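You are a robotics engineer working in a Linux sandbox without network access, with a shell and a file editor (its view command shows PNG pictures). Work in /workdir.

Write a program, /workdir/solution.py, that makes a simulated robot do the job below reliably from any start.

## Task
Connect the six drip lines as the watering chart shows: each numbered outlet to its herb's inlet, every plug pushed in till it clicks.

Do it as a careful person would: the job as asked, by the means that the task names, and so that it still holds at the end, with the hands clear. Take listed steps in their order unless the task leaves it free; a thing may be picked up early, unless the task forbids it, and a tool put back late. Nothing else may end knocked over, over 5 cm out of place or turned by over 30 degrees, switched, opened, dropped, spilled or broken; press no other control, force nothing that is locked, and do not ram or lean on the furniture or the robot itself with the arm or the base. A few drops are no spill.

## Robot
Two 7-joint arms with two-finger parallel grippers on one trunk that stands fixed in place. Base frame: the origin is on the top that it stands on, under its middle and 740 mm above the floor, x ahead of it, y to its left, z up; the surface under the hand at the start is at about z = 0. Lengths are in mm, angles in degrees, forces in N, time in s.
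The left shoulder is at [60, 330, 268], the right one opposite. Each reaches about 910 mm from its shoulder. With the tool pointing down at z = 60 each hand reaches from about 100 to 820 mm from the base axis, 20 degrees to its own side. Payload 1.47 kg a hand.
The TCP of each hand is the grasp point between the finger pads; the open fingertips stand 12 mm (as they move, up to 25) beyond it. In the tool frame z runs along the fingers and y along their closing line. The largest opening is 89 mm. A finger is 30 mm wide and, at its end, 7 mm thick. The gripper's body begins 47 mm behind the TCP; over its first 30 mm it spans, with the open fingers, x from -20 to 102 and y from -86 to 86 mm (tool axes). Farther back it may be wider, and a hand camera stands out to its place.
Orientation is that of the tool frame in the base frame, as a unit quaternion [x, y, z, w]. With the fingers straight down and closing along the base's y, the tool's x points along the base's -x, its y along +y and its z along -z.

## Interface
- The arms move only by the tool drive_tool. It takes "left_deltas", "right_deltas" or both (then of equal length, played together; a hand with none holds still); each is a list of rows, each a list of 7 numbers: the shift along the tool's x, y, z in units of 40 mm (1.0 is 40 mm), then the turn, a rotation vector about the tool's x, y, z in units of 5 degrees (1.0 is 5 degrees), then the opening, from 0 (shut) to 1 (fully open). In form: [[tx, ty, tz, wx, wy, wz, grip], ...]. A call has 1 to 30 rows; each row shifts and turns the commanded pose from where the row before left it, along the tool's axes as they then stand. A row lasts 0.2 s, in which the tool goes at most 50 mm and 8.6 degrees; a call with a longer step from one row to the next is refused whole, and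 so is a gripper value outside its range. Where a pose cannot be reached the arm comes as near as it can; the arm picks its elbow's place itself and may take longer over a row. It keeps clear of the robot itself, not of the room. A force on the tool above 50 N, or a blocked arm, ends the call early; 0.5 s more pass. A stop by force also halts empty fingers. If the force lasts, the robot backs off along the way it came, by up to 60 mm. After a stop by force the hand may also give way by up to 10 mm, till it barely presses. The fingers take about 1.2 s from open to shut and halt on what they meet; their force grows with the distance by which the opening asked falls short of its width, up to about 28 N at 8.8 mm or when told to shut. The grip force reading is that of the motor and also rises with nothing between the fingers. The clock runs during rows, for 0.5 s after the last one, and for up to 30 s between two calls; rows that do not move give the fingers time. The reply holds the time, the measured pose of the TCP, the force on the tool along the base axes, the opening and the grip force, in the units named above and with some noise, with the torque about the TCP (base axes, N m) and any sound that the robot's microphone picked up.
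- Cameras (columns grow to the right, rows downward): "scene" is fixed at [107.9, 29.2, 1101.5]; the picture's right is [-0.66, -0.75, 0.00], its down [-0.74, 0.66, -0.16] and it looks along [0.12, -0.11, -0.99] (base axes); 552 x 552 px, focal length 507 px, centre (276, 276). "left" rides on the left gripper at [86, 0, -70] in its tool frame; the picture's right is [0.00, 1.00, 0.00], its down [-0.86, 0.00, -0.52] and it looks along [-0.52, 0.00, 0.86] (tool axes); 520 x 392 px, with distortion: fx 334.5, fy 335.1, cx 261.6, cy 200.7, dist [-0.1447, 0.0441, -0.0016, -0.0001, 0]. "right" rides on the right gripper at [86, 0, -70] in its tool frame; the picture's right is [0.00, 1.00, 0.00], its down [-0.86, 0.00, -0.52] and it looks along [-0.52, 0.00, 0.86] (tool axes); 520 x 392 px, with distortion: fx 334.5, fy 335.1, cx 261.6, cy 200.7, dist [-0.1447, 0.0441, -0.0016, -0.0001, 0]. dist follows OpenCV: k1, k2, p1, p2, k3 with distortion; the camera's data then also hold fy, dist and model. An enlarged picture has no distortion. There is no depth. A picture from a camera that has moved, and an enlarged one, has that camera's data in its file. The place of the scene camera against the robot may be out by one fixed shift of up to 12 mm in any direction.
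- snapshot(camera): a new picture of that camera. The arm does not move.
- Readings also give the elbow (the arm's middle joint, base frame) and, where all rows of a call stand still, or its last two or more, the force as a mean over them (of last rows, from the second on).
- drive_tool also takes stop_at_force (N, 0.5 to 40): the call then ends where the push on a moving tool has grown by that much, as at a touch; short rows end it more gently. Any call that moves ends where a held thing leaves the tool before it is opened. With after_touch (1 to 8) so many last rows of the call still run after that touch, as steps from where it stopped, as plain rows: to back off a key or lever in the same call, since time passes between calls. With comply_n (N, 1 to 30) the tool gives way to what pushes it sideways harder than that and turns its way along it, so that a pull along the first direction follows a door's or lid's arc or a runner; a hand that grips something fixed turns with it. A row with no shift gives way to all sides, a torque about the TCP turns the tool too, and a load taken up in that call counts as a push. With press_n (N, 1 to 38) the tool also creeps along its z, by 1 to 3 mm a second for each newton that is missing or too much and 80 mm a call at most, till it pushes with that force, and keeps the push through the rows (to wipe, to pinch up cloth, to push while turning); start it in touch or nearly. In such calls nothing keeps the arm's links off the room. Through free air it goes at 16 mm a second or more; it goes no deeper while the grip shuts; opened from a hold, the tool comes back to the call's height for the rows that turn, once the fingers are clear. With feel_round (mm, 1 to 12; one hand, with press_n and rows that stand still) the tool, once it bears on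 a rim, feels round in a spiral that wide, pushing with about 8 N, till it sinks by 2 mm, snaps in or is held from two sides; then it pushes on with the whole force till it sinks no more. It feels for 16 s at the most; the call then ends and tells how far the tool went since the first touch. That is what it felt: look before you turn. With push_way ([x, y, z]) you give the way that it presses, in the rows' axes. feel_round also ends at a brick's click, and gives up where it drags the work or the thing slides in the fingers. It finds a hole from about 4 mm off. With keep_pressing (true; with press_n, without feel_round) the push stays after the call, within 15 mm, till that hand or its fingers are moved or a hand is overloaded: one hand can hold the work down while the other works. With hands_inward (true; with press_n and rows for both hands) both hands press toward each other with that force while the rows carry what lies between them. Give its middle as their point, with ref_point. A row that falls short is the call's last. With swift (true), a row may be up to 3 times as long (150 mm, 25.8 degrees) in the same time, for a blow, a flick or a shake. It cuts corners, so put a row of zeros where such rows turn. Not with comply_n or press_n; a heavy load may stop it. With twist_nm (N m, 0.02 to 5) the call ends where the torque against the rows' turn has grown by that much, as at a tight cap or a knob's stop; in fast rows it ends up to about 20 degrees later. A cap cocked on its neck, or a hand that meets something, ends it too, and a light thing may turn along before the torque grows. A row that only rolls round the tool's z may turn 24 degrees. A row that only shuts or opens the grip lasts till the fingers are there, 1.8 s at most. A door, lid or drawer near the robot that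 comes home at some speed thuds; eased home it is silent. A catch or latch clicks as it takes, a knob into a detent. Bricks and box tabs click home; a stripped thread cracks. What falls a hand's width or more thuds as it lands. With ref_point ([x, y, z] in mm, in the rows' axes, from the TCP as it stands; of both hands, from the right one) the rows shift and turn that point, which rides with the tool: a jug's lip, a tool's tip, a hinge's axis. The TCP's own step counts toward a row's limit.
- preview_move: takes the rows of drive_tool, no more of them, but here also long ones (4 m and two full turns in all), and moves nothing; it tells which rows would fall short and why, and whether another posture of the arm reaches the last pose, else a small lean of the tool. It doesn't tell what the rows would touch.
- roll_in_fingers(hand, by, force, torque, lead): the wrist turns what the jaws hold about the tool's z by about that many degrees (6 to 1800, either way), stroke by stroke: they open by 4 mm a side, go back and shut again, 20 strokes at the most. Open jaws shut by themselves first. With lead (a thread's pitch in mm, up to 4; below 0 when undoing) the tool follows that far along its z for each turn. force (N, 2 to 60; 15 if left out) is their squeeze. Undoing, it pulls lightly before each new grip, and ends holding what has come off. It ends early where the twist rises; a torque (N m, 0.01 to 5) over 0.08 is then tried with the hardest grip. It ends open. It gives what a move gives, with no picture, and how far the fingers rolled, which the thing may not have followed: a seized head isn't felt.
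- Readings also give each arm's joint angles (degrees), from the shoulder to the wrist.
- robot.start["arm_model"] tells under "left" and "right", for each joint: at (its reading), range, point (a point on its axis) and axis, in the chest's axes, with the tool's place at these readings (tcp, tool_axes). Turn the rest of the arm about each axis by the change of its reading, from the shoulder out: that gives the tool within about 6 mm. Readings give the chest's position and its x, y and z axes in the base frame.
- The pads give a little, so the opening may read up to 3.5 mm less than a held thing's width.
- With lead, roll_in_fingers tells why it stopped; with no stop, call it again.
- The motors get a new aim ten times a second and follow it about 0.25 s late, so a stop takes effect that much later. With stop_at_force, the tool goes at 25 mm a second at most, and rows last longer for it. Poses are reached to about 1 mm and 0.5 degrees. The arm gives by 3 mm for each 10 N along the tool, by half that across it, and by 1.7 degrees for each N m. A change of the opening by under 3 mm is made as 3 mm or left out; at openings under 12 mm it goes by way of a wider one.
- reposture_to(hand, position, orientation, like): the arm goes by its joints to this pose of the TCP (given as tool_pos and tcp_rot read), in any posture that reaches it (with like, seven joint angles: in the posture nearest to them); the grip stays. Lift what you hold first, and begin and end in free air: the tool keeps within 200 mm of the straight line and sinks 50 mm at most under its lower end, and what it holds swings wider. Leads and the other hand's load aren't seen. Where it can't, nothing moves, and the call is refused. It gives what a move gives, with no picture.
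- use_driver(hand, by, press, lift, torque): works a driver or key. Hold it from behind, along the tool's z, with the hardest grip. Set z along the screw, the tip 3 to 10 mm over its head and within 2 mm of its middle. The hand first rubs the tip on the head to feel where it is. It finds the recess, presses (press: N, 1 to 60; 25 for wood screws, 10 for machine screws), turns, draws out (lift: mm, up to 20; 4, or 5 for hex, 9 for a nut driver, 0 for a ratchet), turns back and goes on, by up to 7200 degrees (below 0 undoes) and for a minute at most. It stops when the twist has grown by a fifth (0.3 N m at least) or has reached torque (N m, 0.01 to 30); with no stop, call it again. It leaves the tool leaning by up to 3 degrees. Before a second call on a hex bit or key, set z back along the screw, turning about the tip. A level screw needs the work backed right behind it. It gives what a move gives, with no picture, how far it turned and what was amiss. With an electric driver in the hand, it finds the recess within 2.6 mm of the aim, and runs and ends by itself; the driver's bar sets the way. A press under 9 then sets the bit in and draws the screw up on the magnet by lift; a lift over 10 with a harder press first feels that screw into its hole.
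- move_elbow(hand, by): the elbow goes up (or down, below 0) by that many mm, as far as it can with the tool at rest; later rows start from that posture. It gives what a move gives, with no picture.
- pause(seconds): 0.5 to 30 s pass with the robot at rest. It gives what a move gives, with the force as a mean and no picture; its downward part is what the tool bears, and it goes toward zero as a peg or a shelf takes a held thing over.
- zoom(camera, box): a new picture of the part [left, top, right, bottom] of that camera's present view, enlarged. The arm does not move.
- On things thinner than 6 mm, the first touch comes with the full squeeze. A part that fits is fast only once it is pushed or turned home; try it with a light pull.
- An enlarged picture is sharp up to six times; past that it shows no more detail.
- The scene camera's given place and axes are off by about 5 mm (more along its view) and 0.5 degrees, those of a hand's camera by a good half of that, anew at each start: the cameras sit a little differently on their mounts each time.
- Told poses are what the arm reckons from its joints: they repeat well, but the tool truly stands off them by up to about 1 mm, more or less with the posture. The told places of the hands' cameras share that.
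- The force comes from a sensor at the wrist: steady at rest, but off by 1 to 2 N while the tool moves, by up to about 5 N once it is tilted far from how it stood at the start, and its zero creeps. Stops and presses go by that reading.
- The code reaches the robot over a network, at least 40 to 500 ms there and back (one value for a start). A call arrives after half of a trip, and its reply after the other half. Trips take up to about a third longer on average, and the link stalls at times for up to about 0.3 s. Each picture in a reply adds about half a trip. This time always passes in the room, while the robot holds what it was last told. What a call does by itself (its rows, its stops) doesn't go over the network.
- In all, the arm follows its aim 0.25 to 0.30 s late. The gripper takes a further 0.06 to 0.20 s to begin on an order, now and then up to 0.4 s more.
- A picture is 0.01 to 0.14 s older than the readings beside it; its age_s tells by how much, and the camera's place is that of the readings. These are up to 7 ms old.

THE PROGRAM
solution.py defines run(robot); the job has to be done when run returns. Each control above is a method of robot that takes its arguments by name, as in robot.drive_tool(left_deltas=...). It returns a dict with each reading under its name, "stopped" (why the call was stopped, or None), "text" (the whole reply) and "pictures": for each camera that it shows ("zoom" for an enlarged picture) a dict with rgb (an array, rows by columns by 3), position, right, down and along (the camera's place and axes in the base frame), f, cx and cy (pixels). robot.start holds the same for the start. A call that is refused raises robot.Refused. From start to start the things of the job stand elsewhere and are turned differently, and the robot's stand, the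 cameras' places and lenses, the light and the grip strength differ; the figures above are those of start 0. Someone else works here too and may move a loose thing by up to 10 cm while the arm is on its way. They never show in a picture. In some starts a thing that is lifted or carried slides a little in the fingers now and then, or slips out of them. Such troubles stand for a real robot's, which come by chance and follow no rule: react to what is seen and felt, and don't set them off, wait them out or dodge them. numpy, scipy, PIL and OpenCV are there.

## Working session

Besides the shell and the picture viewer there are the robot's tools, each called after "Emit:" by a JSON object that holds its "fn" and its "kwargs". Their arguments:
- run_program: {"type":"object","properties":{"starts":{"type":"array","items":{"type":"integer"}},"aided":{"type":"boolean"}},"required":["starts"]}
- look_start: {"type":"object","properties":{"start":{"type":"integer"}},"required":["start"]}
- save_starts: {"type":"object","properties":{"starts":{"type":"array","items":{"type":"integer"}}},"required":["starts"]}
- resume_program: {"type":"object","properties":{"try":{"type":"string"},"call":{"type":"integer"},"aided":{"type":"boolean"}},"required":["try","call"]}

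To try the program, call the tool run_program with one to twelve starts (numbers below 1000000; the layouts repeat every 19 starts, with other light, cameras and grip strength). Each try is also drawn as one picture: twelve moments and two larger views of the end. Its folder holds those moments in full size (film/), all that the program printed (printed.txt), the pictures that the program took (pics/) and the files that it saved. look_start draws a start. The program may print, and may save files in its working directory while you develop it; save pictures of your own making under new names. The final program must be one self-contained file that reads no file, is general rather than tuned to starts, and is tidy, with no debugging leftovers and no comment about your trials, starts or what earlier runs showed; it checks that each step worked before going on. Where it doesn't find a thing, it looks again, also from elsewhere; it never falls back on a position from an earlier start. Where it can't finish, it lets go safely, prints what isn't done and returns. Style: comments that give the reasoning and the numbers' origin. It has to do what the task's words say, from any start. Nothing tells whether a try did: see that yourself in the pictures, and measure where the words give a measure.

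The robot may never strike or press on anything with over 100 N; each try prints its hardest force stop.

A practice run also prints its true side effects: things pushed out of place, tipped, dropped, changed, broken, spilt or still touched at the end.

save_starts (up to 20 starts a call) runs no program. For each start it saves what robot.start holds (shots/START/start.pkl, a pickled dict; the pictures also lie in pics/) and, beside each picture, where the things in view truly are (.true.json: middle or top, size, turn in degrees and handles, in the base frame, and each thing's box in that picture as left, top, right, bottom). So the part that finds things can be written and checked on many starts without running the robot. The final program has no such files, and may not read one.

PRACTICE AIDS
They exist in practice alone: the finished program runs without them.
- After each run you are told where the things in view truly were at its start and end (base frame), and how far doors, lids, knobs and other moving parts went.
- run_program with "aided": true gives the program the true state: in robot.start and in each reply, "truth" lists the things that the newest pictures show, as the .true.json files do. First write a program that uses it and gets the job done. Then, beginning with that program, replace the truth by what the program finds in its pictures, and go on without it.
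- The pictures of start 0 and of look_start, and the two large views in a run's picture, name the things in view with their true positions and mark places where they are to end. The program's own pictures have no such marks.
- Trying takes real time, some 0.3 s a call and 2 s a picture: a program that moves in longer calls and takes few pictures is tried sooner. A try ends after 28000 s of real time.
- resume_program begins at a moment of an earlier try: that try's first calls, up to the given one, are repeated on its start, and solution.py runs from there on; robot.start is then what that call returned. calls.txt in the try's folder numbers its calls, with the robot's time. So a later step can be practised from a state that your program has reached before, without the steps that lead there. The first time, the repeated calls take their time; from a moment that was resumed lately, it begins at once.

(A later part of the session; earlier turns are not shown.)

```bash
cd /workdir && cat src/d_fit.py src/f_plug.py
```

```text
# ------------------------------------------------- fitting shapes to pictures

def blur(image, sigma):
    return cv2.GaussianBlur(np.asarray(image, np.float32), (0, 0), sigma)


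def search(score, start, spread, rounds=8, count=400):
    """Maximise a vectorised score by the cross-entropy method: (best, its score)."""
    rng = np.random.default_rng(0)
    best = np.array(start, float)
    tries = best + rng.standard_normal((3 * count, len(best))) * spread
    for _ in range(rounds):
        tries[0] = best
        scores = score(tries)
        elite = tries[np.argsort(-scores)[:count // 8]]
        best = elite[0]
        # Spread about the best try, not the mean, so the search does not close in too early.
        mix = rng.standard_normal((count, len(elite))) / np.sqrt(len(elite))
        tries = elite[:len(elite) // 4].mean(0) + 0.9 * mix @ (elite - best)
    return best, float(scores.max())


def across(view, image, a, b, inside, gap, count=7):
    """Mean step of an image across the segments a-b, inner side minus outer, and their lengths in px."""
    t = ((np.arange(count) + 0.5) / count)[:, None]
    ua, ub = view.project(a), view.project(b)
    if view.dist.any():
        uv = view.project(a[..., None, :] + (b - a)[..., None, :] * t)
    else:
        uv = ua[..., None, :] + (ub - ua)[..., None, :] * t
    normal = unit(ub - ua)[..., ::-1] * [1, -1]
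    normal *= np.sign((normal * (view.project(inside) - ua)).sum(-1, keepdims=True))
    offset = gap * normal[..., None, :]
    step = sample(image, uv + offset) - sample(image, uv - offset)
    return step.mean(2), np.linalg.norm(ub - ua, axis=-1)


def mount_error(camera, views):
    """How far the camera sits from its given place, in tool axes, judged by the open fingers.

    In the mean of several pictures the dark fingers stay and the background fades.
    """
    grey = np.mean([view.rgb.mean(2) for view in views], 0)
    edges = np.concatenate([FINGER_EDGES, FINGER_EDGES * [1, -1, 1]])
    inside = np.array([[4, 46 * np.sign(edge[0, 1]), -4] for edge in edges])
    shift = np.zeros(3)
    for sigma, spread in ((2.5, 3.5), (0.8, 0.5)):
        image = blur(grey, sigma)

        def score(shifts):
            s = shifts[:, None]
            step, _ = across(camera, image, edges[:, 0] - s, edges[:, 1] - s, inside - s, sigma)
            return np.sqrt(np.maximum(-step, 0)).mean(1)

        shift, _ = search(score, shift, spread)
    return shift


# ------------------------------------------------------------ plugs and lines

@dataclass(eq=False)
class Plug:
    colour: str
    centre: np.ndarray
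    axis: np.ndarray               # toward the nose
    roll: float = 0.0              # 0 with a flat side down
    clarity: float = 0.0           # how well the pictures bear this pose out

    @property
    def yaw(self):
        return yaw_of(self.axis)

    @property
    def pitch(self):
        return float(np.degrees(np.arcsin(self.axis[2])))

    @property
    def tip(self):
        return self.centre + (BODY_HALF + NOSE) * self.axis

    def is_near(self, other, within):
        return self.colour == other.colour and np.linalg.norm(self.centre - other.centre) < within

    def carried(self, before, after):
        """This plug after the tool that holds it went from one pose to another."""
        turn = after[1] @ before[1].T
        return replace(self, centre=after[0] + turn @ (self.centre - before[0]), axis=turn @ self.axis)


def disc(radius):
    return cv2.getStructuringElement(cv2.MORPH_ELLIPSE, (2 * radius + 1, 2 * radius + 1))


def balanced(rgb):
    """The picture without its colour cast, taking the mat, table and fingers as grey."""
    pixels = rgb.reshape(-1, 3)
    top = pixels.max(1)
    grey = pixels[(pixels.min(1) > 0.7 * top) & (top > 30) & (top < 245)]
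    return rgb / np.median(grey / grey.mean(1, keepdims=True), 0) if len(grey) else rgb


class Plan:
    """Pictures from one place, redrawn as seen from above in squares of 1 mm, with a mask for each colour."""

    def __init__(self, views, low, high, z):
        self.view, self.z = views[0], z
        self.corner = np.round(low[:2])
        x, y = np.meshgrid(np.arange(self.corner[0], high[0]), np.arange(self.corner[1], high[1]))
        self.points = np.stack([x, y, np.full_like(x, z)], -1)
        seen = np.array([view.sees(self.points) for view in views])
        self.seen = seen.any(0)
        rgb = balanced(np.choose(seen.argmax(0)[..., None],
                                 [sample(blur(view.rgb, 0.6), view.project(self.points)) for view in views]))
        self.rgb = rgb  #DBG
        hue, purity, light = cv2.split(cv2.cvtColor(rgb, cv2.COLOR_RGB2HSV))
        nearest = np.argmin([np.abs(wrap(hue - h)) for h in HUES.values()], 0)
        chroma = purity * light
        vivid = (purity > 0.2) & (chroma > np.maximum(28, 0.4 * cv2.dilate(chroma, np.ones((5, 5)))))
        masks = {}
        for i, colour in enumerate(HUES):
            mask = vivid & (nearest == i)
            # A glint bleaches a plug's top face: light gaps in a colour belong to it.
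            closed = cv2.morphologyEx(np.uint8(mask), cv2.MORPH_CLOSE, np.ones((9, 9))) > 0
            masks[colour] = mask | (closed & ~vivid & (light > blur(light, 3)))
        self.masks = {colour: np.float32(mask & self.seen) for colour, mask in masks.items()}
        # White is what is narrow and clearly lighter than the ground around it. This mask is
        # graded, or a strip of light table would break up into pieces that look like plugs.
        pale = np.uint8(np.clip(rgb.min(2), 0, 255))
        ground = np.maximum(cv2.morphologyEx(blur(pale, 1.5), cv2.MORPH_OPEN, np.ones((25, 25))),
                            cv2.medianBlur(pale, 51))
        whiteness = np.interp((pale - ground) / np.maximum(255 - ground, 40), [0.18, 0.45], [0, 1])
        self.masks["white"] = np.float32(whiteness * (self.seen & (purity < 0.2) & ~np.any(list(masks.values()), 0)))
        self.taken = np.max(list(self.masks.values()), 0).round()

    def others(self, colour):
        return self.taken - self.masks[colour].round()

    def at(self, image, points):
        return sample(image, points[..., :2] - self.corner)

    def share(self, mask, centres, axes, along, aside):
        """How much of a grid of points, laid out about each centre and axis, lies in the mask."""
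        a, b = (np.ravel(v)[:, None] for v in np.meshgrid(along, aside))
        axes = np.reshape(axes, (-1, 1, 3))
        return self.at(mask, np.reshape(centres, (-1, 1, 3)) + a * axes + b * np.cross(UP, axes)).mean(1)

    def plugs(self, colour):
        """Thick pieces of one colour that end on one side and go on thinly on the other."""
        mask = self.masks[colour]
        thick = cv2.distanceTransform(np.uint8(mask.round()), cv2.DIST_L2, 3)
        spots = self.points[(thick > 5) & (thick < 13) & (thick > cv2.dilate(thick, np.ones((5, 5))) - 1)]
        if not len(spots):
            return []
        ways = np.array([heading(yaw) for yaw in range(0, 360, 8)])
        centres, axes = np.repeat(spots, len(ways), 0), np.tile(ways, (len(spots), 1))
        soft = blur(mask, 1.0)

        def share(along, aside):
            return self.share(soft, centres, axes, along, aside)

        fit = (share([-11, -6, 0, 6, 11], [-5.5, 0, 5.5]) + 0.5 * share([-17, -21, -25], [0]) - 0.5
               - 0.6 * share([17, 21, 25], [-3, 0, 3]) - 0.4 * share([-17, -21, -25], [-7.5, 7.5])
               - 0.4 * share([-9, 0, 9], [-12, 12]))
        found = []
        while fit.max() > 0.5:
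            best = fit.argmax()
            found.append(Plug(colour, centres[best], axes[best], clarity=float(fit[best])))
            fit[np.linalg.norm(centres - centres[best], axis=1) < 24] = 0
        return found

    def crowding(self, plug):
        """How much of the ground under the worse of the two fingers is taken."""
        own, others, along = self.masks[plug.colour].round(), self.others(plug.colour), np.arange(-22, 9, 1.5)
        centre, axis = self.view.onto(plug.centre, self.z), heading(plug.yaw)
        return float(max(self.share(others, centre, axis, along, side * np.arange(10.5, 16))[0]
                         + self.share(own, centre, axis, along, side * np.arange(14, 17))[0]
                         for side in (1, -1)))

    def holds_on_line(self, plug, start, farthest):
        """Where the fingers fit round a plug's line, not far along it from start: (place, way to start), best first."""
        own = self.masks[plug.colour].round()
        # Widened, so that the line can be followed under those that cross it.
        line = cv2.dilate(own, disc(5))
        reached = line * (np.linalg.norm(self.points[..., :2] - start[:2], axis=-1) < 6)
        distance = np.zeros_like(own)
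        for _ in range(0, farthest + 20, 3):
            distance += 3 * (reached == 0)
            reached = line * cv2.dilate(reached, disc(3))
        # The fingers, 30 mm wide, have to come down behind the boot.
        behind = np.linalg.norm(self.points - plug.centre, axis=-1) > BODY_HALF + BOOT + 20
        spots = self.points[(blur(own, 1.5) > 0.85) & behind & (distance <= farthest)]
        if not len(spots):
            return []
        ways = np.array([heading(yaw) for yaw in range(0, 180, 6)])
        centres, axes = np.repeat(spots, len(ways), 0), np.tile(ways, (len(spots), 1))
        straight = self.share(blur(own, 1.5), centres, axes, np.arange(-15, 16, 3), [-1.5, 1.5])
        blocked = self.share(self.taken, centres, axes, np.arange(-18, 19, 3), np.outer([1, -1], [7, 11, 14.5]))
        axes *= np.where(self.at(distance, centres + 9 * axes) > self.at(distance, centres - 9 * axes), -1, 1)[:, None]
        cost = self.at(distance, centres) / 200 - straight + 10 * blocked
        return [(centres[i], axes[i]) for i in np.argsort(cost) if straight[i] > 0.7 and blocked[i] < 0.01]


def prism(poses):
    """Corners (n, 2 ends, 6, 3) and face normals (n, 8, 3) of plug bodies at (x, y, z, yaw, pitch, roll)."""
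    frames = Rotation.from_euler("ZYX", poses[:, 3:] * [1, -1, 1], degrees=True).as_matrix()
    angles = np.radians(np.arange(0, 360, 30))
    spokes = np.stack([0 * angles, np.cos(angles), np.sin(angles)], 1)
    ends = np.array([[-1.0, 0, 0], [1.0, 0, 0]])
    corners = BODY_HALF * ends[:, None] + BODY_RADIUS * spokes[::2]
    return (poses[:, None, None, :3] + np.einsum("nij,ekj->neki", frames, corners),
            np.einsum("nij,kj->nki", frames, np.vstack([spokes[1::2], ends])))


def edge_match(view, image, gap, tint, poses):
    """How well the edges of bodies at these poses lie on edges in the picture, with the tint inside."""
    k = np.arange(6)
    # Each of the 18 edges as its two corners and the two faces that meet in it.
    first, second = np.r_[k, k, k + 6], np.r_[k + 6, (k + 1) % 6, (k + 1) % 6 + 6]
    face_a, face_b = np.r_[k, k, k], np.r_[(k - 1) % 6, 0 * k + 6, 0 * k + 7]
    corners, normals = prism(poses)
    corners = corners.reshape(-1, 12, 3)
    facing = (normals * unit(view.eye - corners[:, np.r_[k, 0, 6]])).sum(-1)
    # Faces fade out as they turn away, so that the score has no jumps.
    shown = np.clip(0.5 + 4 * facing, 0, 1)
    a, b = shown[:, face_a], shown[:, face_b]
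    step, length = across(view, image, corners[:, first], corners[:, second], poses[:, None, :3], gap, 5)
    edge = np.maximum(a, b) * np.arcsinh(np.linalg.norm(step, axis=-1) / 10)
    outline = np.abs(a - b) * np.arcsinh(np.maximum(step @ tint, 0) / 10)
    return (length * (edge + outline)).sum(1) / (length * np.maximum(a, b)).sum(1)


def fit_plug(views, plug, spread):
    """The plug's pose in the pictures, sought within about spread (mm and degrees) of the given one."""
    tint = np.full(3, 1 / 3)
    if plug.colour in HUES:
        tint = unit(np.cos(np.radians(HUES[plug.colour] - np.array([0, 120, 240]))))
    guess, spread = np.array([*plug.centre, plug.yaw, plug.pitch, plug.roll]), np.array(spread, float)
    scales = [view.focal[0] / np.linalg.norm(plug.centre - view.eye) for view in views]
    # The body looks the same every 60 degrees, so two rolls cover all where the roll is open.
    fits = [(guess + [0, 0, 0, 0, 0, roll], 0) for roll in (0, 30) if roll < 3 * spread[5]]
    # From blurred to sharp (mm).
    for gap, reach in ((1.4, 1.0), (0.6, 0.5), (0.22, 0.2)):
        images = [blur(view.rgb, max(0.8 * gap * scale, 0.6)) for view, scale in zip(views, scales)]

        def score(poses):
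            match = [edge_match(view, image, max(gap * scale, 0.8), tint, poses)
                     for view, image, scale in zip(views, images, scales)]
            off = np.abs(poses - guess) / spread
            # A blurred picture says little about depth and pitch: there the guess counts for more.
            return np.mean(match, 0) - 0.02 * gap ** 2 * (off[:, :5] ** 2).sum(1) - np.maximum(off - 3, 0).sum(1)

        fits = [search(score, pose, spread * reach, rounds=6, count=240) for pose, _ in fits]
        if reach == 1.0:
            fits.append((guess, 0))    # in case that the blurred picture misled
    pose, clarity = max(fits, key=lambda fit: fit[1])
    axis = np.cos(np.radians(pose[4])) * heading(pose[3]) + np.sin(np.radians(pose[4])) * UP
    return replace(plug, centre=pose[:3], axis=axis, roll=(pose[5] + 30) % 60 - 30, clarity=clarity)
```

```bash
cd /workdir && cat src/e_rig.py; cat dev/rec.py; sed -n 70,85p src/h_job.py
```

```text
# ------------------------------------------------------ sockets and the chart

@dataclass(eq=False)
class Socket:
    centre: np.ndarray
    axis: np.ndarray = None        # the way a plug goes in
    name: str = ""
    is_outlet: bool = False
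    partner: "Socket" = None       # the socket that the chart joins it to
    colour: str = None             # of the plug that is in it

    @property
    def yaw(self):
        return yaw_of(self.axis)

    @property
    def seat(self):
        """The middle of a plug's body when it is home."""
        return self.centre - BODY_HALF * self.axis


def ring_response(rgb):
    """How much each place of a 1 mm grid looks like a brass ring around a dark hole."""
    light = rgb.mean(2)
    brass = blur((rgb[..., 1] - rgb[..., 2]) / (blur(light, 6) + 20), 0.7)

    def around(image, radius):
        angles = np.radians(np.arange(0, 360, 30))
        return np.array([np.roll(image, (round(radius * np.sin(a)), round(radius * np.cos(a))), (0, 1))
                         for a in angles])

    # Two thirds of the way round, the ring has to be yellower than both its sides.
    ring = around(brass, (RING_INNER + RING_OUTER) / 2) - np.maximum(around(brass, RING_OUTER + 3), brass)
    return blur(np.sort(ring, 0)[3:8].mean(0), 0.7)


def find_rings(views):
    """The twelve places where at least two views agree on a ring, or fewer if some are missing."""
    depths = np.arange(150, 251, 3) + min(view.eye[0] for view in views)
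    heights = np.arange(10, 90)
    ys = np.arange(-700, 700)
    volume = np.zeros((len(depths), len(heights), len(ys)), np.float32)
    for layer, x in zip(volume, depths):
        votes = np.zeros((len(views),) + layer.shape, np.float32)
        for vote, view in zip(votes, views):
            near = view.sees(np.stack(np.broadcast_arrays(x, ys, heights.mean()), -1))
            points = np.stack(np.broadcast_arrays(x, ys[near], heights[:, None]), -1)
            vote[:, near] = ring_response(view.colours(points)) * view.sees(points, 12)
        layer[:] = np.sort(votes, 0)[-2]
    best, rings, strengths = volume.max(0), [], []
    for _ in range(13):
        row, column = np.unravel_index(best.argmax(), best.shape)
        rings.append(np.array([depths[volume[:, row, column].argmax()], ys[column], heights[row]], float))
        strengths.append(best[row, column])
        best[:, max(column - 20, 0):column + 21] = 0
    print('ring strengths', np.round(np.float64(strengths), 2).tolist())  #DBG
    return [ring for ring, s in zip(rings[:12], strengths) if s > max(1.2 * strengths[12], 0.03)]


def fit_ring(views, centre, axis, spread):
    """The middle of a socket from the edges of its ring and rim, and how clearly they show."""
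    side = np.cross(UP, axis)
    angles = np.radians(np.arange(0, 360, 12))[:, None]
    circle = np.cos(angles) * side + np.sin(angles) * UP
    for gap, spread in ((1.0, spread), (0.4, 0.5)):
        images = []
        for view in views:
            px_per_mm = view.focal[0] / np.linalg.norm(centre - view.eye)
            rgb = blur(view.rgb, max(0.7 * gap * px_per_mm, 0.5))
            images.append((rgb[..., 1] - rgb[..., 2], rgb.mean(2)))

        def score(centres):
            total = 0
            for view, (brass, light) in zip(views, images):
                def on(image, radius):
                    return sample(image, view.project(centres[:, None] + radius * circle))
                steps = [on(brass, RING_OUTER - gap) - on(brass, RING_OUTER + gap),
                         on(brass, RING_INNER + gap) - on(brass, RING_INNER - gap),
                         on(light, RIM) - (on(light, RIM - 1.2) + on(light, RIM + 1.2)) / 2]
                total = total + np.mean([np.arcsinh(step / 10).mean(1) for step in steps], 0)
            return total / len(views)

        centre, clarity = search(score, centre, spread)
    return centre, clarity


def make_sockets(rings, views):
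    """Sockets from left to right. Those of one box share a face, whose normal they get."""
    sockets = []
    for ring in sorted(rings, key=lambda ring: -ring[1]):
        nearest = sorted(views, key=lambda view: view.aside(ring))[:3]
        centre, _ = fit_ring([v for v in nearest if v.sees(ring, 12)], ring, heading(0), 1.5)
        sockets.append(Socket(centre))
    for socket in sockets:
        # Outlets stand 35 mm apart, inlets 98 mm.
        gaps = sorted(np.linalg.norm(socket.centre - other.centre) for other in sockets)
        socket.is_outlet = bool(gaps[1] < 60)
    for _, box in itertools.groupby(sockets, lambda socket: socket.is_outlet):
        box = list(box)
        x, y, _ = np.array([socket.centre for socket in box]).T
        slope = np.polyfit(y, x, 1)[0] if len(box) > 1 else 0.0
        for socket in box:
            socket.axis = unit([1.0, -slope, 0.0])
    return sockets


def blobs(mask, least):
    """Boxes (left, top, width, height, area) of the mask's parts, and the mask without smaller ones."""
    _, labels, stats, _ = cv2.connectedComponentsWithStats(mask.astype(np.uint8))
    keep = 1 + np.flatnonzero(stats[1:, 4] >= least)
    return stats[keep], np.isin(labels, keep)


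def otsu(values):
    return cv2.threshold(np.clip(values, 0, 255).astype(np.uint8), 0, 255, cv2.THRESH_OTSU)[0]


def glyph(ink, mask):
    """A word or digit cut out and brought to one size, so that a dot product compares two."""
    if not len(rows):
        raise Setback("some writing could not be made out")
    cut = ink[rows.min():rows.max() + 1, columns.min():columns.max() + 1]
    small = blur(cv2.resize(cut, (96, 24), interpolation=cv2.INTER_AREA), 1.3)
    return unit((small - small.mean()).ravel())


def without_rim(mask):
    """The mask without those parts that touch its border."""
    labels, _ = ndimage.label(mask)
    return mask & ~np.isin(labels, np.concatenate([labels[0], labels[-1], labels[:, 0], labels[:, -1]]))


def read_label(socket, views):
    """The white digit or word on the face above a socket, seen square on."""
    view = min(views, key=lambda view: view.aside(socket.centre))
    half = 17 if socket.is_outlet else 48          # half way to the next socket
    left, up = np.meshgrid(np.arange(half, -half, -0.4), np.arange(46, 9, -0.4))
    points = socket.centre + left[..., None] * np.cross(UP, socket.axis) + up[..., None] * UP
    ink = view.colours(points).min(2)
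    return glyph(ink, without_rim(blobs(ink > otsu(ink), 60)[1]))


def read_chart(view, foot):
    """The chart's rows as (digit, word). A row is a dark tile with a digit, an arrow and a word."""
    # Seen square on; the board leans back by about 20 degrees.
    lean = np.array([np.sin(np.radians(20)), 0, np.cos(np.radians(20))])
    left, up = np.meshgrid(np.arange(220, -220, -0.6), np.arange(380, -50, -0.6))
    points = foot + left[..., None] * heading(90) + up[..., None] * lean
    grey = view.colours(points).mean(2)
    paper = blur(cv2.morphologyEx(blur(grey, 1.5), cv2.MORPH_CLOSE, np.ones((91, 91))), 10)
    ink = 1 - grey / paper
    marks, dark = blobs(ink > 0.33, 60)
    x, y, w, h, area = marks.T
    # Tiles measure about 40 by 33 mm and stand in one column.
    tiles = marks[(w > 50) & (w < 90) & (h > 42) & (h < 80) & (area > 0.6 * w * h)]
    tiles = [t for t in tiles if (np.abs(tiles[:, 0] - t[0]) < 30).sum() >= 4]
    if len(tiles) != 6:
        raise Setback("the chart's six rows were not found")
    rows = []
    for left, top, width, height, _ in sorted(tiles, key=lambda tile: tile[1]):
        tile = np.s_[top + 2:top + height - 2, left + 2:left + width - 2]
        digit = glyph(-ink[tile], without_rim(blobs(~dark[tile], 60)[1]))
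        in_row = (x > left + width) & (np.abs(y + h / 2 - top - height / 2) < height / 4) & (h < height)
        row = marks[in_row & (h > height / 6)]
        row = row[np.argsort(row[:, 0])]
        if len(row) < 2:
            raise Setback("a row of the chart could not be read")
        # The word follows the arrow and ends at the first gap wider than those between letters.
        gaps = row[2:, 0] - row[1:-1, 0] - row[1:-1, 2]
        letters = row[1:2 + int(np.argmax(np.append(gaps > height / 3, True)))]
        mask = np.zeros_like(dark)
        for lx, ly, lw, lh, _ in letters:
            mask[ly:ly + lh, lx:lx + lw] = True
        rows.append((digit, glyph(ink, mask)))
    return rows


def pair_sockets(sockets, rows, views):
    """Join outlets to inlets by matching the chart's writing to the labels above the sockets."""
    chosen = []
    for column, is_outlet in enumerate((True, False)):
        group = [socket for socket in sockets if socket.is_outlet == is_outlet]
        if len(group) != len(rows):
            raise Setback("six outlets and six inlets were not found")
        likeness = np.array([row[column] for row in rows]) @ np.array([read_label(s, views) for s in group]).T
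        order = linear_sum_assignment(-likeness)[1]
        print('likeness', np.round(likeness[np.arange(6), order], 2).tolist(), 'next', np.round(np.sort(likeness, 1)[:, -2], 2).tolist(), order)  #DBG
        if (likeness.argmax(1) != order).any():
            raise Setback("the chart's writing does not match the labels clearly")
        for i, socket in enumerate(group):
            socket.name = f"{'outlet' if is_outlet else 'inlet'} {i + 1} from the left"
        chosen.append([group[i] for i in order])
    for outlet, inlet in zip(*chosen):
        outlet.partner, inlet.partner = inlet, outlet




# ---- development recorder
import pickle as _pk, traceback as _tb
_run = run
class _Rec:
    def __init__(s, r):
        s.r = r; s.start = r.start; s.Refused = r.Refused; s.log = [('start', {}, s._pack(r.start))]
    def _pack(s, rep):
        rep = dict(rep)
        rep['pictures'] = {k: dict(v, rgb=cv2.imencode('.png', np.asarray(v['rgb'], np.uint8))[1]) for k, v in rep.get('pictures', {}).items()}
        return rep
    def __getattr__(s, name):
        def f(**k):
            try: rep = getattr(s.r, name)(**k)
            except s.r.Refused as e:
                s.log.append((name, k, {'refused': str(e)})); raise
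            s.log.append((name, k, s._pack(rep))); s.last = rep
            return rep
        return f
def run(robot):
    r = _Rec(robot)
    import builtins
    globals()['print'] = lambda *a: builtins.print(f'[{len(r.log)-1}]', *a)
    np.set_printoptions(precision=1, suppress=True, linewidth=200)
    try: _run(r)
    except Exception: _tb.print_exc(); print(_tb.format_exc())
    finally:
        _pk.dump(r.log, open('log.pkl', 'wb'))
        _pk.dump(PLANS, open('plans.pkl', 'wb'))
        builtins.print(' ' * 2600)
PLANS = []
MAXFAIL = 8
def TRUE(hand, p):
    t = [t for t in hand.link.robot.last.get('truth', []) if t['name'] == p.colour + ' plug']
    t = min(t, key=lambda t: np.linalg.norm(t['centre'] - p.centre), default=None)
    return 'true %s tilt %s' % (t['centre'] - p.centre - p.axis, t.get('tilt')) if t and np.linalg.norm(t['centre'] - p.centre) < 60 else ''
        """Find the loose plugs on one side of the outlets. Looking again, from elsewhere, adds to them."""
        hand = self.use(side)
        # The camera looks straight down between the open fingers, and is clear of its own arm.
        centre = at_height(self.middle + [-160, side * 280, 0], LYING)
        eye = centre + ([-50, -side * 90, 440] if again else [10, 0, 480])
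        hand.travel(hand.pose_for_eye(eye, attitude(90 * side, -22 if again else -31, -7 * side * again)))
        corners = np.array([[i, j, 0] for i in (160, -160) for j in (150, -150)])
        views = [hand.zoom(centre + [0, y, 0] + corners) for y in (-145, 145)]
        plan = self.plans[side] = Plan(views, centre - [190, 310, 0], centre + [190, 310, 0], LYING)
        found = [plug for colour in COLOURS for plug in plan.plugs(colour) if self.is_loose(plug, plan)]
        if again:
            found += [old for old in self.loose[side] if not any(old.is_near(plug, 15) for plug in found)]
        self.loose[side] = found
        print('loose', side, ' '.join('%s(%d,%d|%d %.2f %.2f)' % (p.colour[0], p.centre[0], p.centre[1], p.yaw, p.clarity, plan.crowding(p)) for p in self.loose[side]))  #DBG
        PLANS.append((len(self.link.robot.log) - 1, side, plan.corner, cv2.imencode('.jpg', np.uint8(np.clip(plan.rgb * plan.seen[..., None], 0, 255)))[1]))  #DBG
```

Emit:
{"fn": "run_program", "kwargs": {"starts": [0,2,3,4,5,7,8,9,10,11,12,16], "aided": true}}

```text
start 0: the program ran to its end; ended at 931 s after 612 calls; force stops 0; side effects: none; picture: runs/019_start0/film.png
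truly, at the start (base frame, mm): red drip line middle [236.0, -199.0, 5.0]; red plug middle [254.0, 107.0, 9.0], turned -3.0 degrees; red plug middle [223.0, -506.0, 9.0], turned -117.0 degrees; blue drip line middle [207.0, -108.0, 5.0]; blue plug middle [212.0, 199.0, 9.0], turned -57.0 degrees; blue plug middle [213.0, -414.0, 9.0], turned -117.0 degrees; yellow drip line middle [277.0, -196.0, 7.0]; yellow plug middle [271.0, 110.0, 9.0], turned 2.0 degrees; yellow plug middle [278.0, -503.0, 9.0], turned -177.0 degrees; green drip line middle [282.0, -135.0, 8.0]; green plug middle [288.0, 172.0, 9.0], turned -1.0 degrees; green plug middle [236.0, -437.0, 9.0], turned 169.0 degrees; orange drip line middle [335.0, -197.0, 5.0]; orange plug middle [328.0, 110.0, 9.0], turned -69.0 degrees; orange plug middle [342.0, -504.0, 9.0], turned -93.0 degrees; white drip line middle [348.0, -113.0, 5.0]
truly, at the end (base frame, mm): red drip line middle [296.0, 20.0, 22.0]; red plug middle [427.0, 130.0, 42.0], turned 89.0 degrees; red plug middle [427.0, -70.0, 42.0], turned 49.0 degrees; blue drip line middle [276.0, -345.0, 22.0]; blue plug middle [428.0, -250.0, 43.0], turned 91.0 degrees; blue plug middle [428.0, -450.0, 41.0], turned 147.0 degrees; yellow drip line middle [306.0, 18.0, 30.0]; yellow plug middle [428.0, 229.0, 42.0], turned 92.0 degrees; yellow plug middle [428.0, -142.0, 42.0], turned -89.0 degrees; green drip line middle [333.0, -313.0, 21.0]; green plug middle [428.0, -178.0, 42.0], turned -91.0 degrees; green plug middle [427.0, -549.0, 42.0], turned 88.0 degrees; orange drip line middle [346.0, -159.0, 22.0]; orange plug middle [428.0, 30.0, 42.0], turned -91.0 degrees; orange plug middle [428.0, -215.0, 42.0], turned 105.0 degrees; white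 drip line middle [282.0, -221.0, 17.0]

start 2: the program ran to its end; ended at 1584 s after 924 calls; force stops 0; side effects: none; picture: runs/019_start2/film.png
truly, at the start (base frame, mm): red drip line middle [205.0, -13.0, 5.0]; red plug middle [207.0, 294.0, 9.0], turned -98.0 degrees; red plug middle [203.0, -320.0, 9.0], turned -46.0 degrees; blue drip line middle [221.0, 69.0, 5.0]; blue plug middle [221.0, 376.0, 9.0], turned -133.0 degrees; blue plug middle [221.0, -238.0, 9.0], turned -97.0 degrees; yellow drip line middle [264.0, 0.0, 5.0]; yellow plug middle [265.0, 307.0, 9.0], turned -41.0 degrees; yellow plug middle [264.0, -307.0, 9.0], turned -113.0 degrees; green drip line middle [299.0, 55.0, 5.0]; green plug middle [297.0, 362.0, 9.0], turned -73.0 degrees; green plug middle [301.0, -252.0, 9.0], turned 89.0 degrees; orange drip line middle [346.0, -7.0, 6.0]; orange plug middle [334.0, 299.0, 9.0], turned -22.0 degrees; orange plug middle [369.0, -313.0, 9.0], turned -143.0 degrees; white drip line middle [344.0, 91.0, 6.0]
truly, at the end (base frame, mm): red drip line middle [275.0, -139.0, 17.0]; red plug middle [427.0, -50.0, 42.0], turned -48.0 degrees; red plug middle [428.0, -250.0, 42.0], turned -114.0 degrees; blue drip line middle [285.0, -66.0, 21.0]; blue plug middle [428.0, 93.0, 42.0], turned 87.0 degrees; blue plug middle [428.0, -150.0, 42.0], turned 117.0 degrees; yellow drip line middle [344.0, 150.0, 16.0]; yellow plug middle [427.0, 330.0, 41.0], turned 90.0 degrees; yellow plug middle [428.0, 130.0, 42.0], turned 85.0 degrees; green drip line middle [362.0, 181.0, 29.0]; green plug middle [428.0, 429.0, 42.0], turned 92.0 degrees; green plug middle [428.0, 59.0, 42.0], turned 89.0 degrees; orange drip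 line middle [340.0, 91.0, 47.0]; orange plug middle [428.0, 230.0, 42.0], turned 90.0 degrees; orange plug middle [428.0, -13.0, 41.0], turned 146.0 degrees; white drip line middle [354.0, -108.0, 29.0]

start 3: the program ran to its end; ended at 1252 s after 836 calls; force stops 0; side effects: none; picture: runs/019_start3/film.png
truly, at the start (base frame, mm): red drip line middle [205.0, -195.0, 5.0]; red plug middle [205.0, 112.0, 9.0], turned -103.0 degrees; red plug middle [205.0, -502.0, 9.0], turned -2.0 degrees; blue drip line middle [239.0, -109.0, 5.0]; blue plug middle [245.0, 198.0, 9.0], turned -142.0 degrees; blue plug middle [207.0, -412.0, 14.0], turned 34.0 degrees; yellow drip line middle [253.0, -208.0, 5.0]; yellow plug middle [265.0, 99.0, 9.0], turned -43.0 degrees; yellow plug middle [240.0, -515.0, 9.0], turned -98.0 degrees; green drip line middle [308.0, -129.0, 5.0]; green plug middle [321.0, 178.0, 9.0], turned -69.0 degrees; green plug middle [295.0, -436.0, 9.0], turned -76.0 degrees; orange drip line middle [333.0, -202.0, 5.0]; orange plug middle [343.0, 104.0, 9.0], turned -40.0 degrees; orange plug middle [340.0, -509.0, 9.0], turned -112.0 degrees; white drip line middle [363.0, -123.0, 5.0]
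truly, at the end (base frame, mm): red drip line middle [275.0, -339.0, 18.0]; red plug middle [428.0, -250.0, 42.0], turned -67.0 degrees; red plug middle [428.0, -450.0, 42.0], turned 176.0 degrees; blue drip line middle [289.0, -261.0, 21.0]; blue plug middle [427.0, -106.0, 42.0], turned -30.0 degrees; blue plug middle [427.0, -350.0, 42.0], turned 99.0 degrees; yellow drip line middle [318.0, -51.0, 30.0]; yellow plug middle [428.0, 130.0, 42.0], turned -88.0 degrees; yellow plug middle [428.0, -71.0, 42.0], turned -70.0 degrees; green drip line middle [295.0, -312.0, 24.0]; green plug middle [428.0, -178.0, 42.0], turned 79.0 degrees; green plug middle [249.0, -557.0, 10.0], turned 151.0 degrees; orange drip line middle [284.0, -120.0, 16.0]; orange plug middle [427.0, 30.0, 42.0], turned 80.0 degrees; orange plug middle [428.0, -214.0, 42.0], turned -178.0 degrees; white drip line middle [381.0, -114.0, 13.0]

start 4: the program ran to its end; ended at 1070 s after 725 calls; force stops 0; side effects: none; picture: runs/019_start4/film.png
truly, at the start (base frame, mm): red drip line middle [216.0, -59.0, 5.0]; red plug middle [205.0, 247.0, 9.0], turned -96.0 degrees; red plug middle [227.0, -366.0, 9.0], turned -44.0 degrees; blue drip line middle [231.0, 23.0, 5.0]; blue plug middle [223.0, 330.0, 9.0], turned -132.0 degrees; blue plug middle [239.0, -284.0, 9.0], turned -96.0 degrees; yellow drip line middle [268.0, -1.0, 5.0]; yellow plug middle [265.0, 306.0, 9.0], turned -40.0 degrees; yellow plug middle [271.0, -309.0, 9.0], turned -113.0 degrees; green drip line middle [304.0, 25.0, 5.0]; green plug middle [304.0, 332.0, 9.0], turned -70.0 degrees; green plug middle [304.0, -282.0, 9.0], turned -65.0 degrees; orange drip line middle [328.0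, -39.0, 5.0]; orange plug middle [325.0, 268.0, 9.0], turned -40.0 degrees; orange plug middle [331.0, -346.0, 9.0], turned -113.0 degrees; white drip line middle [367.0, -1.0, 5.0]
truly, at the end (base frame, mm): red drip line middle [274.0, 170.0, 19.0]; red plug middle [428.0, 280.0, 42.0], turned 13.0 degrees; red plug middle [428.0, 80.0, 42.0], turned 93.0 degrees; blue drip line middle [300.0, 185.0, 17.0]; blue plug middle [428.0, 380.0, 41.0], turned 19.0 degrees; blue plug middle [428.0, 8.0, 42.0], turned -106.0 degrees; yellow drip line middle [309.0, -134.0, 28.0]; yellow plug middle [428.0, -100.0, 42.0], turned 158.0 degrees; yellow plug middle [427.0, -300.0, 42.0], turned -89.0 degrees; green drip line middle [326.0, -167.0, 21.0]; green plug middle [428.0, -28.0, 42.0], turned 61.0 degrees; green plug middle [427.0, -399.0, 42.0], turned -92.0 degrees; orange drip line middle [316.0, -11.0, 25.0]; orange plug middle [428.0, 180.0, 42.0], turned -42.0 degrees; orange plug middle [428.0, -64.0, 42.0], turned 93.0 degrees; white drip line middle [282.0, -108.0, 18.0]

start 5: the program ran to its end; ended at 920 s after 596 calls; force stops 0; side effects: none; picture: runs/019_start5/film.png
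truly, at the start (base frame, mm): red drip line middle [217.0, -195.0, 5.0]; red plug middle [217.0, 112.0, 9.0], turned -110.0 degrees; red plug middle [217.0, -502.0, 9.0], turned -45.0 degrees; blue drip line middle [240.0, -123.0, 5.0]; blue plug middle [238.0, 184.0, 9.0], turned -125.0 degrees; blue plug middle [243.0, -430.0, 9.0], turned -108.0 degrees; yellow drip line middle [256.0, -190.0, 5.0]; yellow plug middle [260.0, 117.0, 9.0], turned -38.0 degrees; yellow plug middle [252.0, -497.0, 9.0], turned -112.0 degrees; green drip line middle [298.0, -182.0, 5.0]; green plug middle [301.0, 125.0, 9.0], turned -81.0 degrees; green plug middle [294.0, -489.0, 9.0], turned -74.0 degrees; orange drip line middle [338.0, -194.0, 5.0]; orange plug middle [341.0, 113.0, 9.0], turned 63.0 degrees; orange plug middle [343.0, -501.0, 9.0], turned 94.0 degrees; white drip line middle [363.0, -126.0, 5.0]
truly, at the end (base frame, mm): red drip line middle [273.0, -340.0, 19.0]; red plug middle [427.0, -250.0, 42.0], turned -81.0 degrees; red plug middle [427.0, -450.0, 42.0], turned -151.0 degrees; blue drip line middle [301.0, -340.0, 18.0]; blue plug middle [428.0, -178.0, 42.0], turned -2.0 degrees; blue plug middle [428.0, -550.0, 42.0], turned 154.0 degrees; yellow drip line middle [316.0, -45.0, 27.0]; yellow plug middle [427.0, 130.0, 42.0], turned 6.0 degrees; yellow plug middle [427.0, -71.0, 42.0], turned 102.0 degrees; green drip line middle [367.0, -20.0, 24.0]; green plug middle [427.0, 229.0, 42.0], turned 92.0 degrees; green plug middle [428.0, -142.0, 42.0], turned 82.0 degrees; orange drip line middle [287.0, -119.0, 17.0]; orange plug middle [428.0, 30.0, 42.0], turned -88.0 degrees; orange plug middle [427.0, -213.0, 41.0], turned 154.0 degrees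; white drip line middle [367.0, -239.0, 13.0]

start 7: the program ran to its end; ended at 819 s after 530 calls; force stops 0; side effects: none; picture: runs/019_start7/film.png
truly, at the start (base frame, mm): red drip line middle [205.0, 20.0, 5.0]; red plug middle [203.0, 327.0, 9.0], turned -98.0 degrees; red plug middle [206.0, -287.0, 9.0], turned -46.0 degrees; blue drip line middle [219.0, 92.0, 5.0]; blue plug middle [215.0, 399.0, 9.0], turned -133.0 degrees; blue plug middle [222.0, -215.0, 9.0], turned -97.0 degrees; yellow drip line middle [260.0, 4.0, 5.0]; yellow plug middle [260.0, 311.0, 9.0], turned -41.0 degrees; yellow plug middle [260.0, -303.0, 9.0], turned -110.0 degrees; green drip line middle [278.0, 87.0, 5.0]; green plug middle [272.0, 394.0, 9.0], turned -75.0 degrees; green plug middle [285.0, -220.0, 9.0], turned -77.0 degrees; orange drip line middle [336.0, -6.0, 8.0]; orange plug middle [329.0, 299.0, 10.0], turned 5.0 degrees; orange plug middle [350.0, -312.0, 9.0], turned -168.0 degrees; white drip line middle [339.0, 53.0, 5.0]
truly, at the end (base frame, mm): red drip line middle [283.0, -133.0, 18.0]; red plug middle [427.0, -50.0, 42.0], turned 14.0 degrees; red plug middle [428.0, -250.0, 42.0], turned 170.0 degrees; blue drip line middle [329.0, -129.0, 27.0]; blue plug middle [427.0, 22.0, 43.0], turned 169.0 degrees; blue plug middle [427.0, -350.0, 42.0], turned 90.0 degrees; yellow drip line middle [283.0, 195.0, 20.0]; yellow plug middle [428.0, 330.0, 42.0], turned -25.0 degrees; yellow plug middle [427.0, 130.0, 42.0], turned 171.0 degrees; green drip line middle [332.0, 43.0, 18.0]; green plug middle [427.0, 94.0, 42.0], turned 81.0 degrees; green plug middle [428.0, -150.0, 42.0], turned 89.0 degrees; orange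 drip line middle [307.0, 97.0, 21.0]; orange plug middle [428.0, 230.0, 42.0], turned -90.0 degrees; orange plug middle [427.0, -14.0, 42.0], turned -88.0 degrees; white drip line middle [332.0, 118.0, 14.0]

start 8: the program ran to its end; ended at 901 s after 563 calls; force stops 0; side effects: none; picture: runs/019_start8/film.png
truly, at the start (base frame, mm): red drip line middle [213.0, -107.0, 5.0]; red plug middle [206.0, 200.0, 9.0], turned -104.0 degrees; red plug middle [219.0, -414.0, 9.0], turned -44.0 degrees; blue drip line middle [243.0, -25.0, 5.0]; blue plug middle [240.0, 282.0, 9.0], turned -136.0 degrees; blue plug middle [246.0, -333.0, 9.0], turned -100.0 degrees; yellow drip line middle [276.0, -93.0, 5.0]; yellow plug middle [278.0, 215.0, 9.0], turned -44.0 degrees; yellow plug middle [273.0, -400.0, 9.0], turned -112.0 degrees; green drip line middle [318.0, -14.0, 5.0]; green plug middle [319.0, 293.0, 9.0], turned -77.0 degrees; green plug middle [317.0, -321.0, 9.0], turned -78.0 degrees; orange drip line middle [332.0, -85.0, 5.0]; orange plug middle [334.0, 222.0, 9.0], turned -41.0 degrees; orange plug middle [330.0, -392.0, 9.0], turned -110.0 degrees; white drip line middle [370.0, -25.0, 5.0]
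truly, at the end (base frame, mm): red drip line middle [314.0, 64.0, 28.0]; red plug middle [427.0, 229.0, 42.0], turned -12.0 degrees; red plug middle [428.0, 30.0, 42.0], turned -84.0 degrees; blue drip line middle [308.0, -183.0, 18.0]; blue plug middle [428.0, -150.0, 43.0], turned 127.0 degrees; blue plug middle [428.0, -350.0, 42.0], turned 89.0 degrees; yellow drip line middle [311.0, 124.0, 29.0]; yellow plug middle [428.0, 329.0, 42.0], turned -86.0 degrees; yellow plug middle [427.0, -42.0, 42.0], turned -5.0 degrees; green drip line middle [370.0, -197.0, 31.0]; green plug middle [428.0, -78.0, 42.0], turned 0.0 degrees; green plug middle [427.0, -449.0, 42.0], turned -92.0 degrees; orange drip line middle [350.0, -72.0, 25.0]; orange plug middle [427.0, 130.0, 42.0], turned -91.0 degrees; orange plug middle [427.0, -115.0, 42.0], turned -159.0 degrees; white drip line middle [316.0, -70.0, 17.0]

start 9: the program ran to its end; ended at 849 s after 499 calls; force stops 0; side effects: none; picture: runs/019_start9/film.png
truly, at the start (base frame, mm): red drip line middle [212.0, -153.0, 5.0]; red plug middle [198.0, 154.0, 9.0], turned -108.0 degrees; red plug middle [215.0, -460.0, 9.0], turned -51.0 degrees; blue drip line middle [225.0, -76.0, 5.0]; blue plug middle [218.0, 231.0, 9.0], turned -132.0 degrees; blue plug middle [231.0, -383.0, 9.0], turned -94.0 degrees; yellow drip line middle [281.0, -139.0, 5.0]; yellow plug middle [285.0, 168.0, 9.0], turned -48.0 degrees; yellow plug middle [278.0, -446.0, 9.0], turned 165.0 degrees; green drip line middle [293.0, -66.0, 5.0]; green plug middle [295.0, 241.0, 9.0], turned -39.0 degrees; green plug middle [289.0, -373.0, 9.0], turned -18.0 degrees; orange drip line middle [321.0, -143.0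, 5.0]; orange plug middle [323.0, 164.0, 9.0], turned -40.0 degrees; orange plug middle [319.0, -450.0, 9.0], turned -110.0 degrees; white drip line middle [368.0, -73.0, 5.0]
truly, at the end (base frame, mm): red drip line middle [212.0, -153.0, 5.0]; red plug middle [198.0, 154.0, 9.0], turned -106.0 degrees; red plug middle [215.0, -460.0, 9.0], turned -44.0 degrees; blue drip line middle [224.0, -76.0, 5.0]; blue plug middle [218.0, 231.0, 9.0], turned -136.0 degrees; blue plug middle [231.0, -383.0, 9.0], turned -85.0 degrees; yellow drip line middle [326.0, -54.0, 26.0]; yellow plug middle [281.0, 164.0, 10.0], turned -179.0 degrees; yellow plug middle [427.0, -20.0, 43.0], turned 45.0 degrees; green drip line middle [339.0, -78.0, 15.0]; green plug middle [401.0, 107.0, 9.0], turned -151.0 degrees; green plug middle [280.0, -326.0, 9.0], turned 140.0 degrees; orange drip line middle [277.0, -49.0, 18.0]; orange plug middle [419.0, 101.0, 9.0], turned 133.0 degrees; orange plug middle [427.0, -164.0, 42.0], turned 94.0 degrees; white drip line middle [276.0, -68.0, 22.0]

start 10: the program ran to its end; ended at 893 s after 591 calls; force stops 0; side effects: none; picture: runs/019_start10/film.png
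truly, at the start (base frame, mm): red drip line middle [208.0, -142.0, 5.0]; red plug middle [213.0, 165.0, 9.0], turned -99.0 degrees; red plug middle [203.0, -449.0, 9.0], turned -47.0 degrees; blue drip line middle [231.0, -68.0, 5.0]; blue plug middle [224.0, 239.0, 9.0], turned -132.0 degrees; blue plug middle [237.0, -375.0, 9.0], turned -96.0 degrees; yellow drip line middle [273.0, -160.0, 5.0]; yellow plug middle [271.0, 147.0, 9.0], turned -41.0 degrees; yellow plug middle [274.0, -467.0, 9.0], turned -109.0 degrees; green drip line middle [292.0, -84.0, 5.0]; green plug middle [292.0, 224.0, 9.0], turned -76.0 degrees; green plug middle [292.0, -391.0, 9.0], turned -78.0 degrees; orange drip line middle [328.0, -87.0, 5.0]; orange plug middle [330.0, 220.0, 9.0], turned -41.0 degrees; orange plug middle [327.0, -394.0, 9.0], turned -114.0 degrees; white drip line middle [370.0, -75.0, 5.0]
truly, at the end (base frame, mm): red drip line middle [323.0, 47.0, 36.0]; red plug middle [428.0, 280.0, 42.0], turned 92.0 degrees; red plug middle [427.0, -92.0, 42.0], turned 64.0 degrees; blue drip line middle [297.0, 36.0, 25.0]; blue plug middle [427.0, 180.0, 42.0], turned -18.0 degrees; blue plug middle [428.0, -20.0, 42.0], turned -95.0 degrees; yellow drip line middle [311.0, -87.0, 19.0]; yellow plug middle [428.0, 80.0, 42.0], turned 91.0 degrees; yellow plug middle [428.0, -164.0, 43.0], turned 41.0 degrees; green drip line middle [327.0, -210.0, 35.0]; green plug middle [427.0, -200.0, 42.0], turned -5.0 degrees; green plug middle [427.0, -399.0, 42.0], turned -135.0 degrees; orange drip line middle [305.0, -215.0, 17.0]; orange plug middle [428.0, -56.0, 42.0], turned -53.0 degrees; orange plug middle [428.0, -301.0, 42.0], turned 92.0 degrees; white drip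 line middle [375.0, -161.0, 16.0]

start 11: the program ran to its end; ended at 917 s after 621 calls; force stops 0; side effects: none; picture: runs/019_start11/film.png
truly, at the start (base frame, mm): red drip line middle [205.0, 5.0, 5.0]; red plug middle [205.0, 312.0, 9.0], turned -107.0 degrees; blue drip line middle [227.0, 83.0, 5.0]; blue plug middle [223.0, 390.0, 9.0], turned -139.0 degrees; yellow drip line middle [273.0, -1.0, 5.0]; yellow plug middle [262.0, 306.0, 9.0], turned -39.0 degrees; green drip line middle [308.0, 87.0, 5.0]; green plug middle [313.0, 395.0, 9.0], turned -77.0 degrees; orange drip line middle [347.0, -2.0, 5.0]; orange plug middle [343.0, 305.0, 9.0], turned -40.0 degrees; orange plug middle [350.0, -309.0, 9.0], turned -109.0 degrees; white drip line middle [364.0, 82.0, 5.0]; white plug middle [363.0, 389.0, 9.0], turned -76.0 degrees; white plug middle [366.0, -225.0, 9.0], turned -77.0 degrees
truly, at the end (base frame, mm): red drip line middle [274.0, 220.0, 18.0]; red plug middle [427.0, 330.0, 42.0], turned 12.0 degrees; blue drip line middle [289.0, -112.0, 27.0]; blue plug middle [428.0, -50.0, 42.0], turned 114.0 degrees; blue plug middle [428.0, -250.0, 41.0], turned 167.0 degrees; yellow drip line middle [334.0, 186.0, 28.0]; yellow plug middle [427.0, 429.0, 42.0], turned -87.0 degrees; yellow plug middle [428.0, 58.0, 42.0], turned -38.0 degrees; green drip line middle [335.0, -109.0, 25.0]; green plug middle [428.0, 22.0, 42.0], turned -19.0 degrees; green plug middle [428.0, -349.0, 42.0], turned -92.0 degrees; orange drip line middle [345.0, 45.0, 16.0]; orange plug middle [427.0, 230.0, 42.0], turned 91.0 degrees; orange plug middle [428.0, -14.0, 42.0], turned 110.0 degrees; white drip line middle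 [341.0, -15.0, 18.0]; white plug middle [417.0, -246.0, 7.0], turned -3.0 degrees

start 12: the program ran to its end; ended at 1038 s after 658 calls; force stops 0; side effects: none; picture: runs/019_start12/film.png
truly, at the start (base frame, mm): red drip line middle [217.0, -108.0, 5.0]; red plug middle [197.0, 198.0, 9.0], turned -105.0 degrees; red plug middle [232.0, -415.0, 9.0], turned -32.0 degrees; blue drip line middle [239.0, -3.0, 7.0]; blue plug middle [210.0, 300.0, 9.0], turned -123.0 degrees; blue plug middle [347.0, -280.0, 9.0], turned -50.0 degrees; yellow drip line middle [261.0, -69.0, 5.0]; yellow plug middle [251.0, 238.0, 9.0], turned -43.0 degrees; yellow plug middle [271.0, -376.0, 9.0], turned -103.0 degrees; green drip line middle [299.0, -23.0, 5.0]; green plug middle [295.0, 284.0, 9.0], turned -72.0 degrees; green plug middle [295.0, -330.0, 9.0], turned -74.0 degrees; orange drip line middle [323.0, -102.0, 5.0]; orange plug middle [342.0, 205.0, 9.0], turned -50.0 degrees; orange plug middle [304.0, -408.0, 9.0], turned -93.0 degrees; white drip line middle [367.0, -25.0, 5.0]
truly, at the end (base frame, mm): red drip line middle [232.0, 68.0, 14.0]; red plug middle [188.0, 337.0, 10.0], turned -18.0 degrees; red plug middle [427.0, -42.0, 42.0], turned 2.0 degrees; blue drip line middle [294.0, 70.0, 22.0]; blue plug middle [427.0, 229.0, 42.0], turned -17.0 degrees; blue plug middle [428.0, 30.0, 42.0], turned 73.0 degrees; yellow drip line middle [331.0, -174.0, 21.0]; yellow plug middle [427.0, -150.0, 42.0], turned 96.0 degrees; yellow plug middle [428.0, -350.0, 42.0], turned 90.0 degrees; green drip line middle [340.0, -208.0, 24.0]; green plug middle [428.0, -78.0, 42.0], turned 18.0 degrees; green plug middle [428.0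, -449.0, 42.0], turned -92.0 degrees; orange drip line middle [336.0, -25.0, 27.0]; orange plug middle [427.0, 130.0, 42.0], turned -89.0 degrees; orange plug middle [427.0, -113.0, 42.0], turned 97.0 degrees; white drip line middle [349.0, -124.0, 18.0]

start 16: the program ran to its end; ended at 866 s after 530 calls; force stops 0; side effects: none; picture: runs/019_start16/film.png
truly, at the start (base frame, mm): red drip line middle [203.0, -107.0, 5.0]; red plug middle [201.0, 200.0, 9.0], turned -105.0 degrees; red plug middle [204.0, -414.0, 9.0], turned -52.0 degrees; blue drip line middle [228.0, -25.0, 5.0]; blue plug middle [221.0, 283.0, 9.0], turned -137.0 degrees; blue plug middle [235.0, -332.0, 9.0], turned -60.0 degrees; yellow drip line middle [279.0, -98.0, 5.0]; yellow plug middle [274.0, 208.0, 9.0], turned -42.0 degrees; yellow plug middle [308.0, -402.0, 9.0], turned -85.0 degrees; green drip line middle [279.0, -6.0, 7.0]; green plug middle [285.0, 298.0, 9.0], turned -29.0 degrees; green plug middle [192.0, -290.0, 9.0], turned -122.0 degrees; orange drip line middle [326.0, -99.0, 5.0]; orange plug middle [319.0, 208.0, 9.0], turned -60.0 degrees; orange plug middle [332.0, -406.0, 9.0], turned -102.0 degrees; white drip line middle [350.0, -22.0, 5.0]
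truly, at the end (base frame, mm): red drip line middle [256.0, 26.0, 22.0]; red plug middle [209.0, 290.0, 10.0], turned 170.0 degrees; red plug middle [428.0, -42.0, 42.0], turned 56.0 degrees; blue drip line middle [291.0, 82.0, 24.0]; blue plug middle [427.0, 230.0, 42.0], turned 90.0 degrees; blue plug middle [428.0, 30.0, 42.0], turned 91.0 degrees; yellow drip line middle [320.0, -64.0, 20.0]; yellow plug middle [427.0, 129.0, 42.0], turned -36.0 degrees; yellow plug middle [427.0, -115.0, 42.0], turned 126.0 degrees; green drip line middle [254.0, -155.0, 20.0]; green plug middle [428.0, -150.0, 42.0], turned -21.0 degrees; green plug middle [108.0, -177.0, 8.0], turned 11.0 degrees; orange drip line middle [315.0, -157.0, 17.0]; orange plug middle [428.0, -78.0, 42.0], turned -21.0 degrees; orange plug middle [386.0, -409.0, 9.0], turned -166.0 degrees; white drip line middle [317.0, -145.0, 18.0]
```

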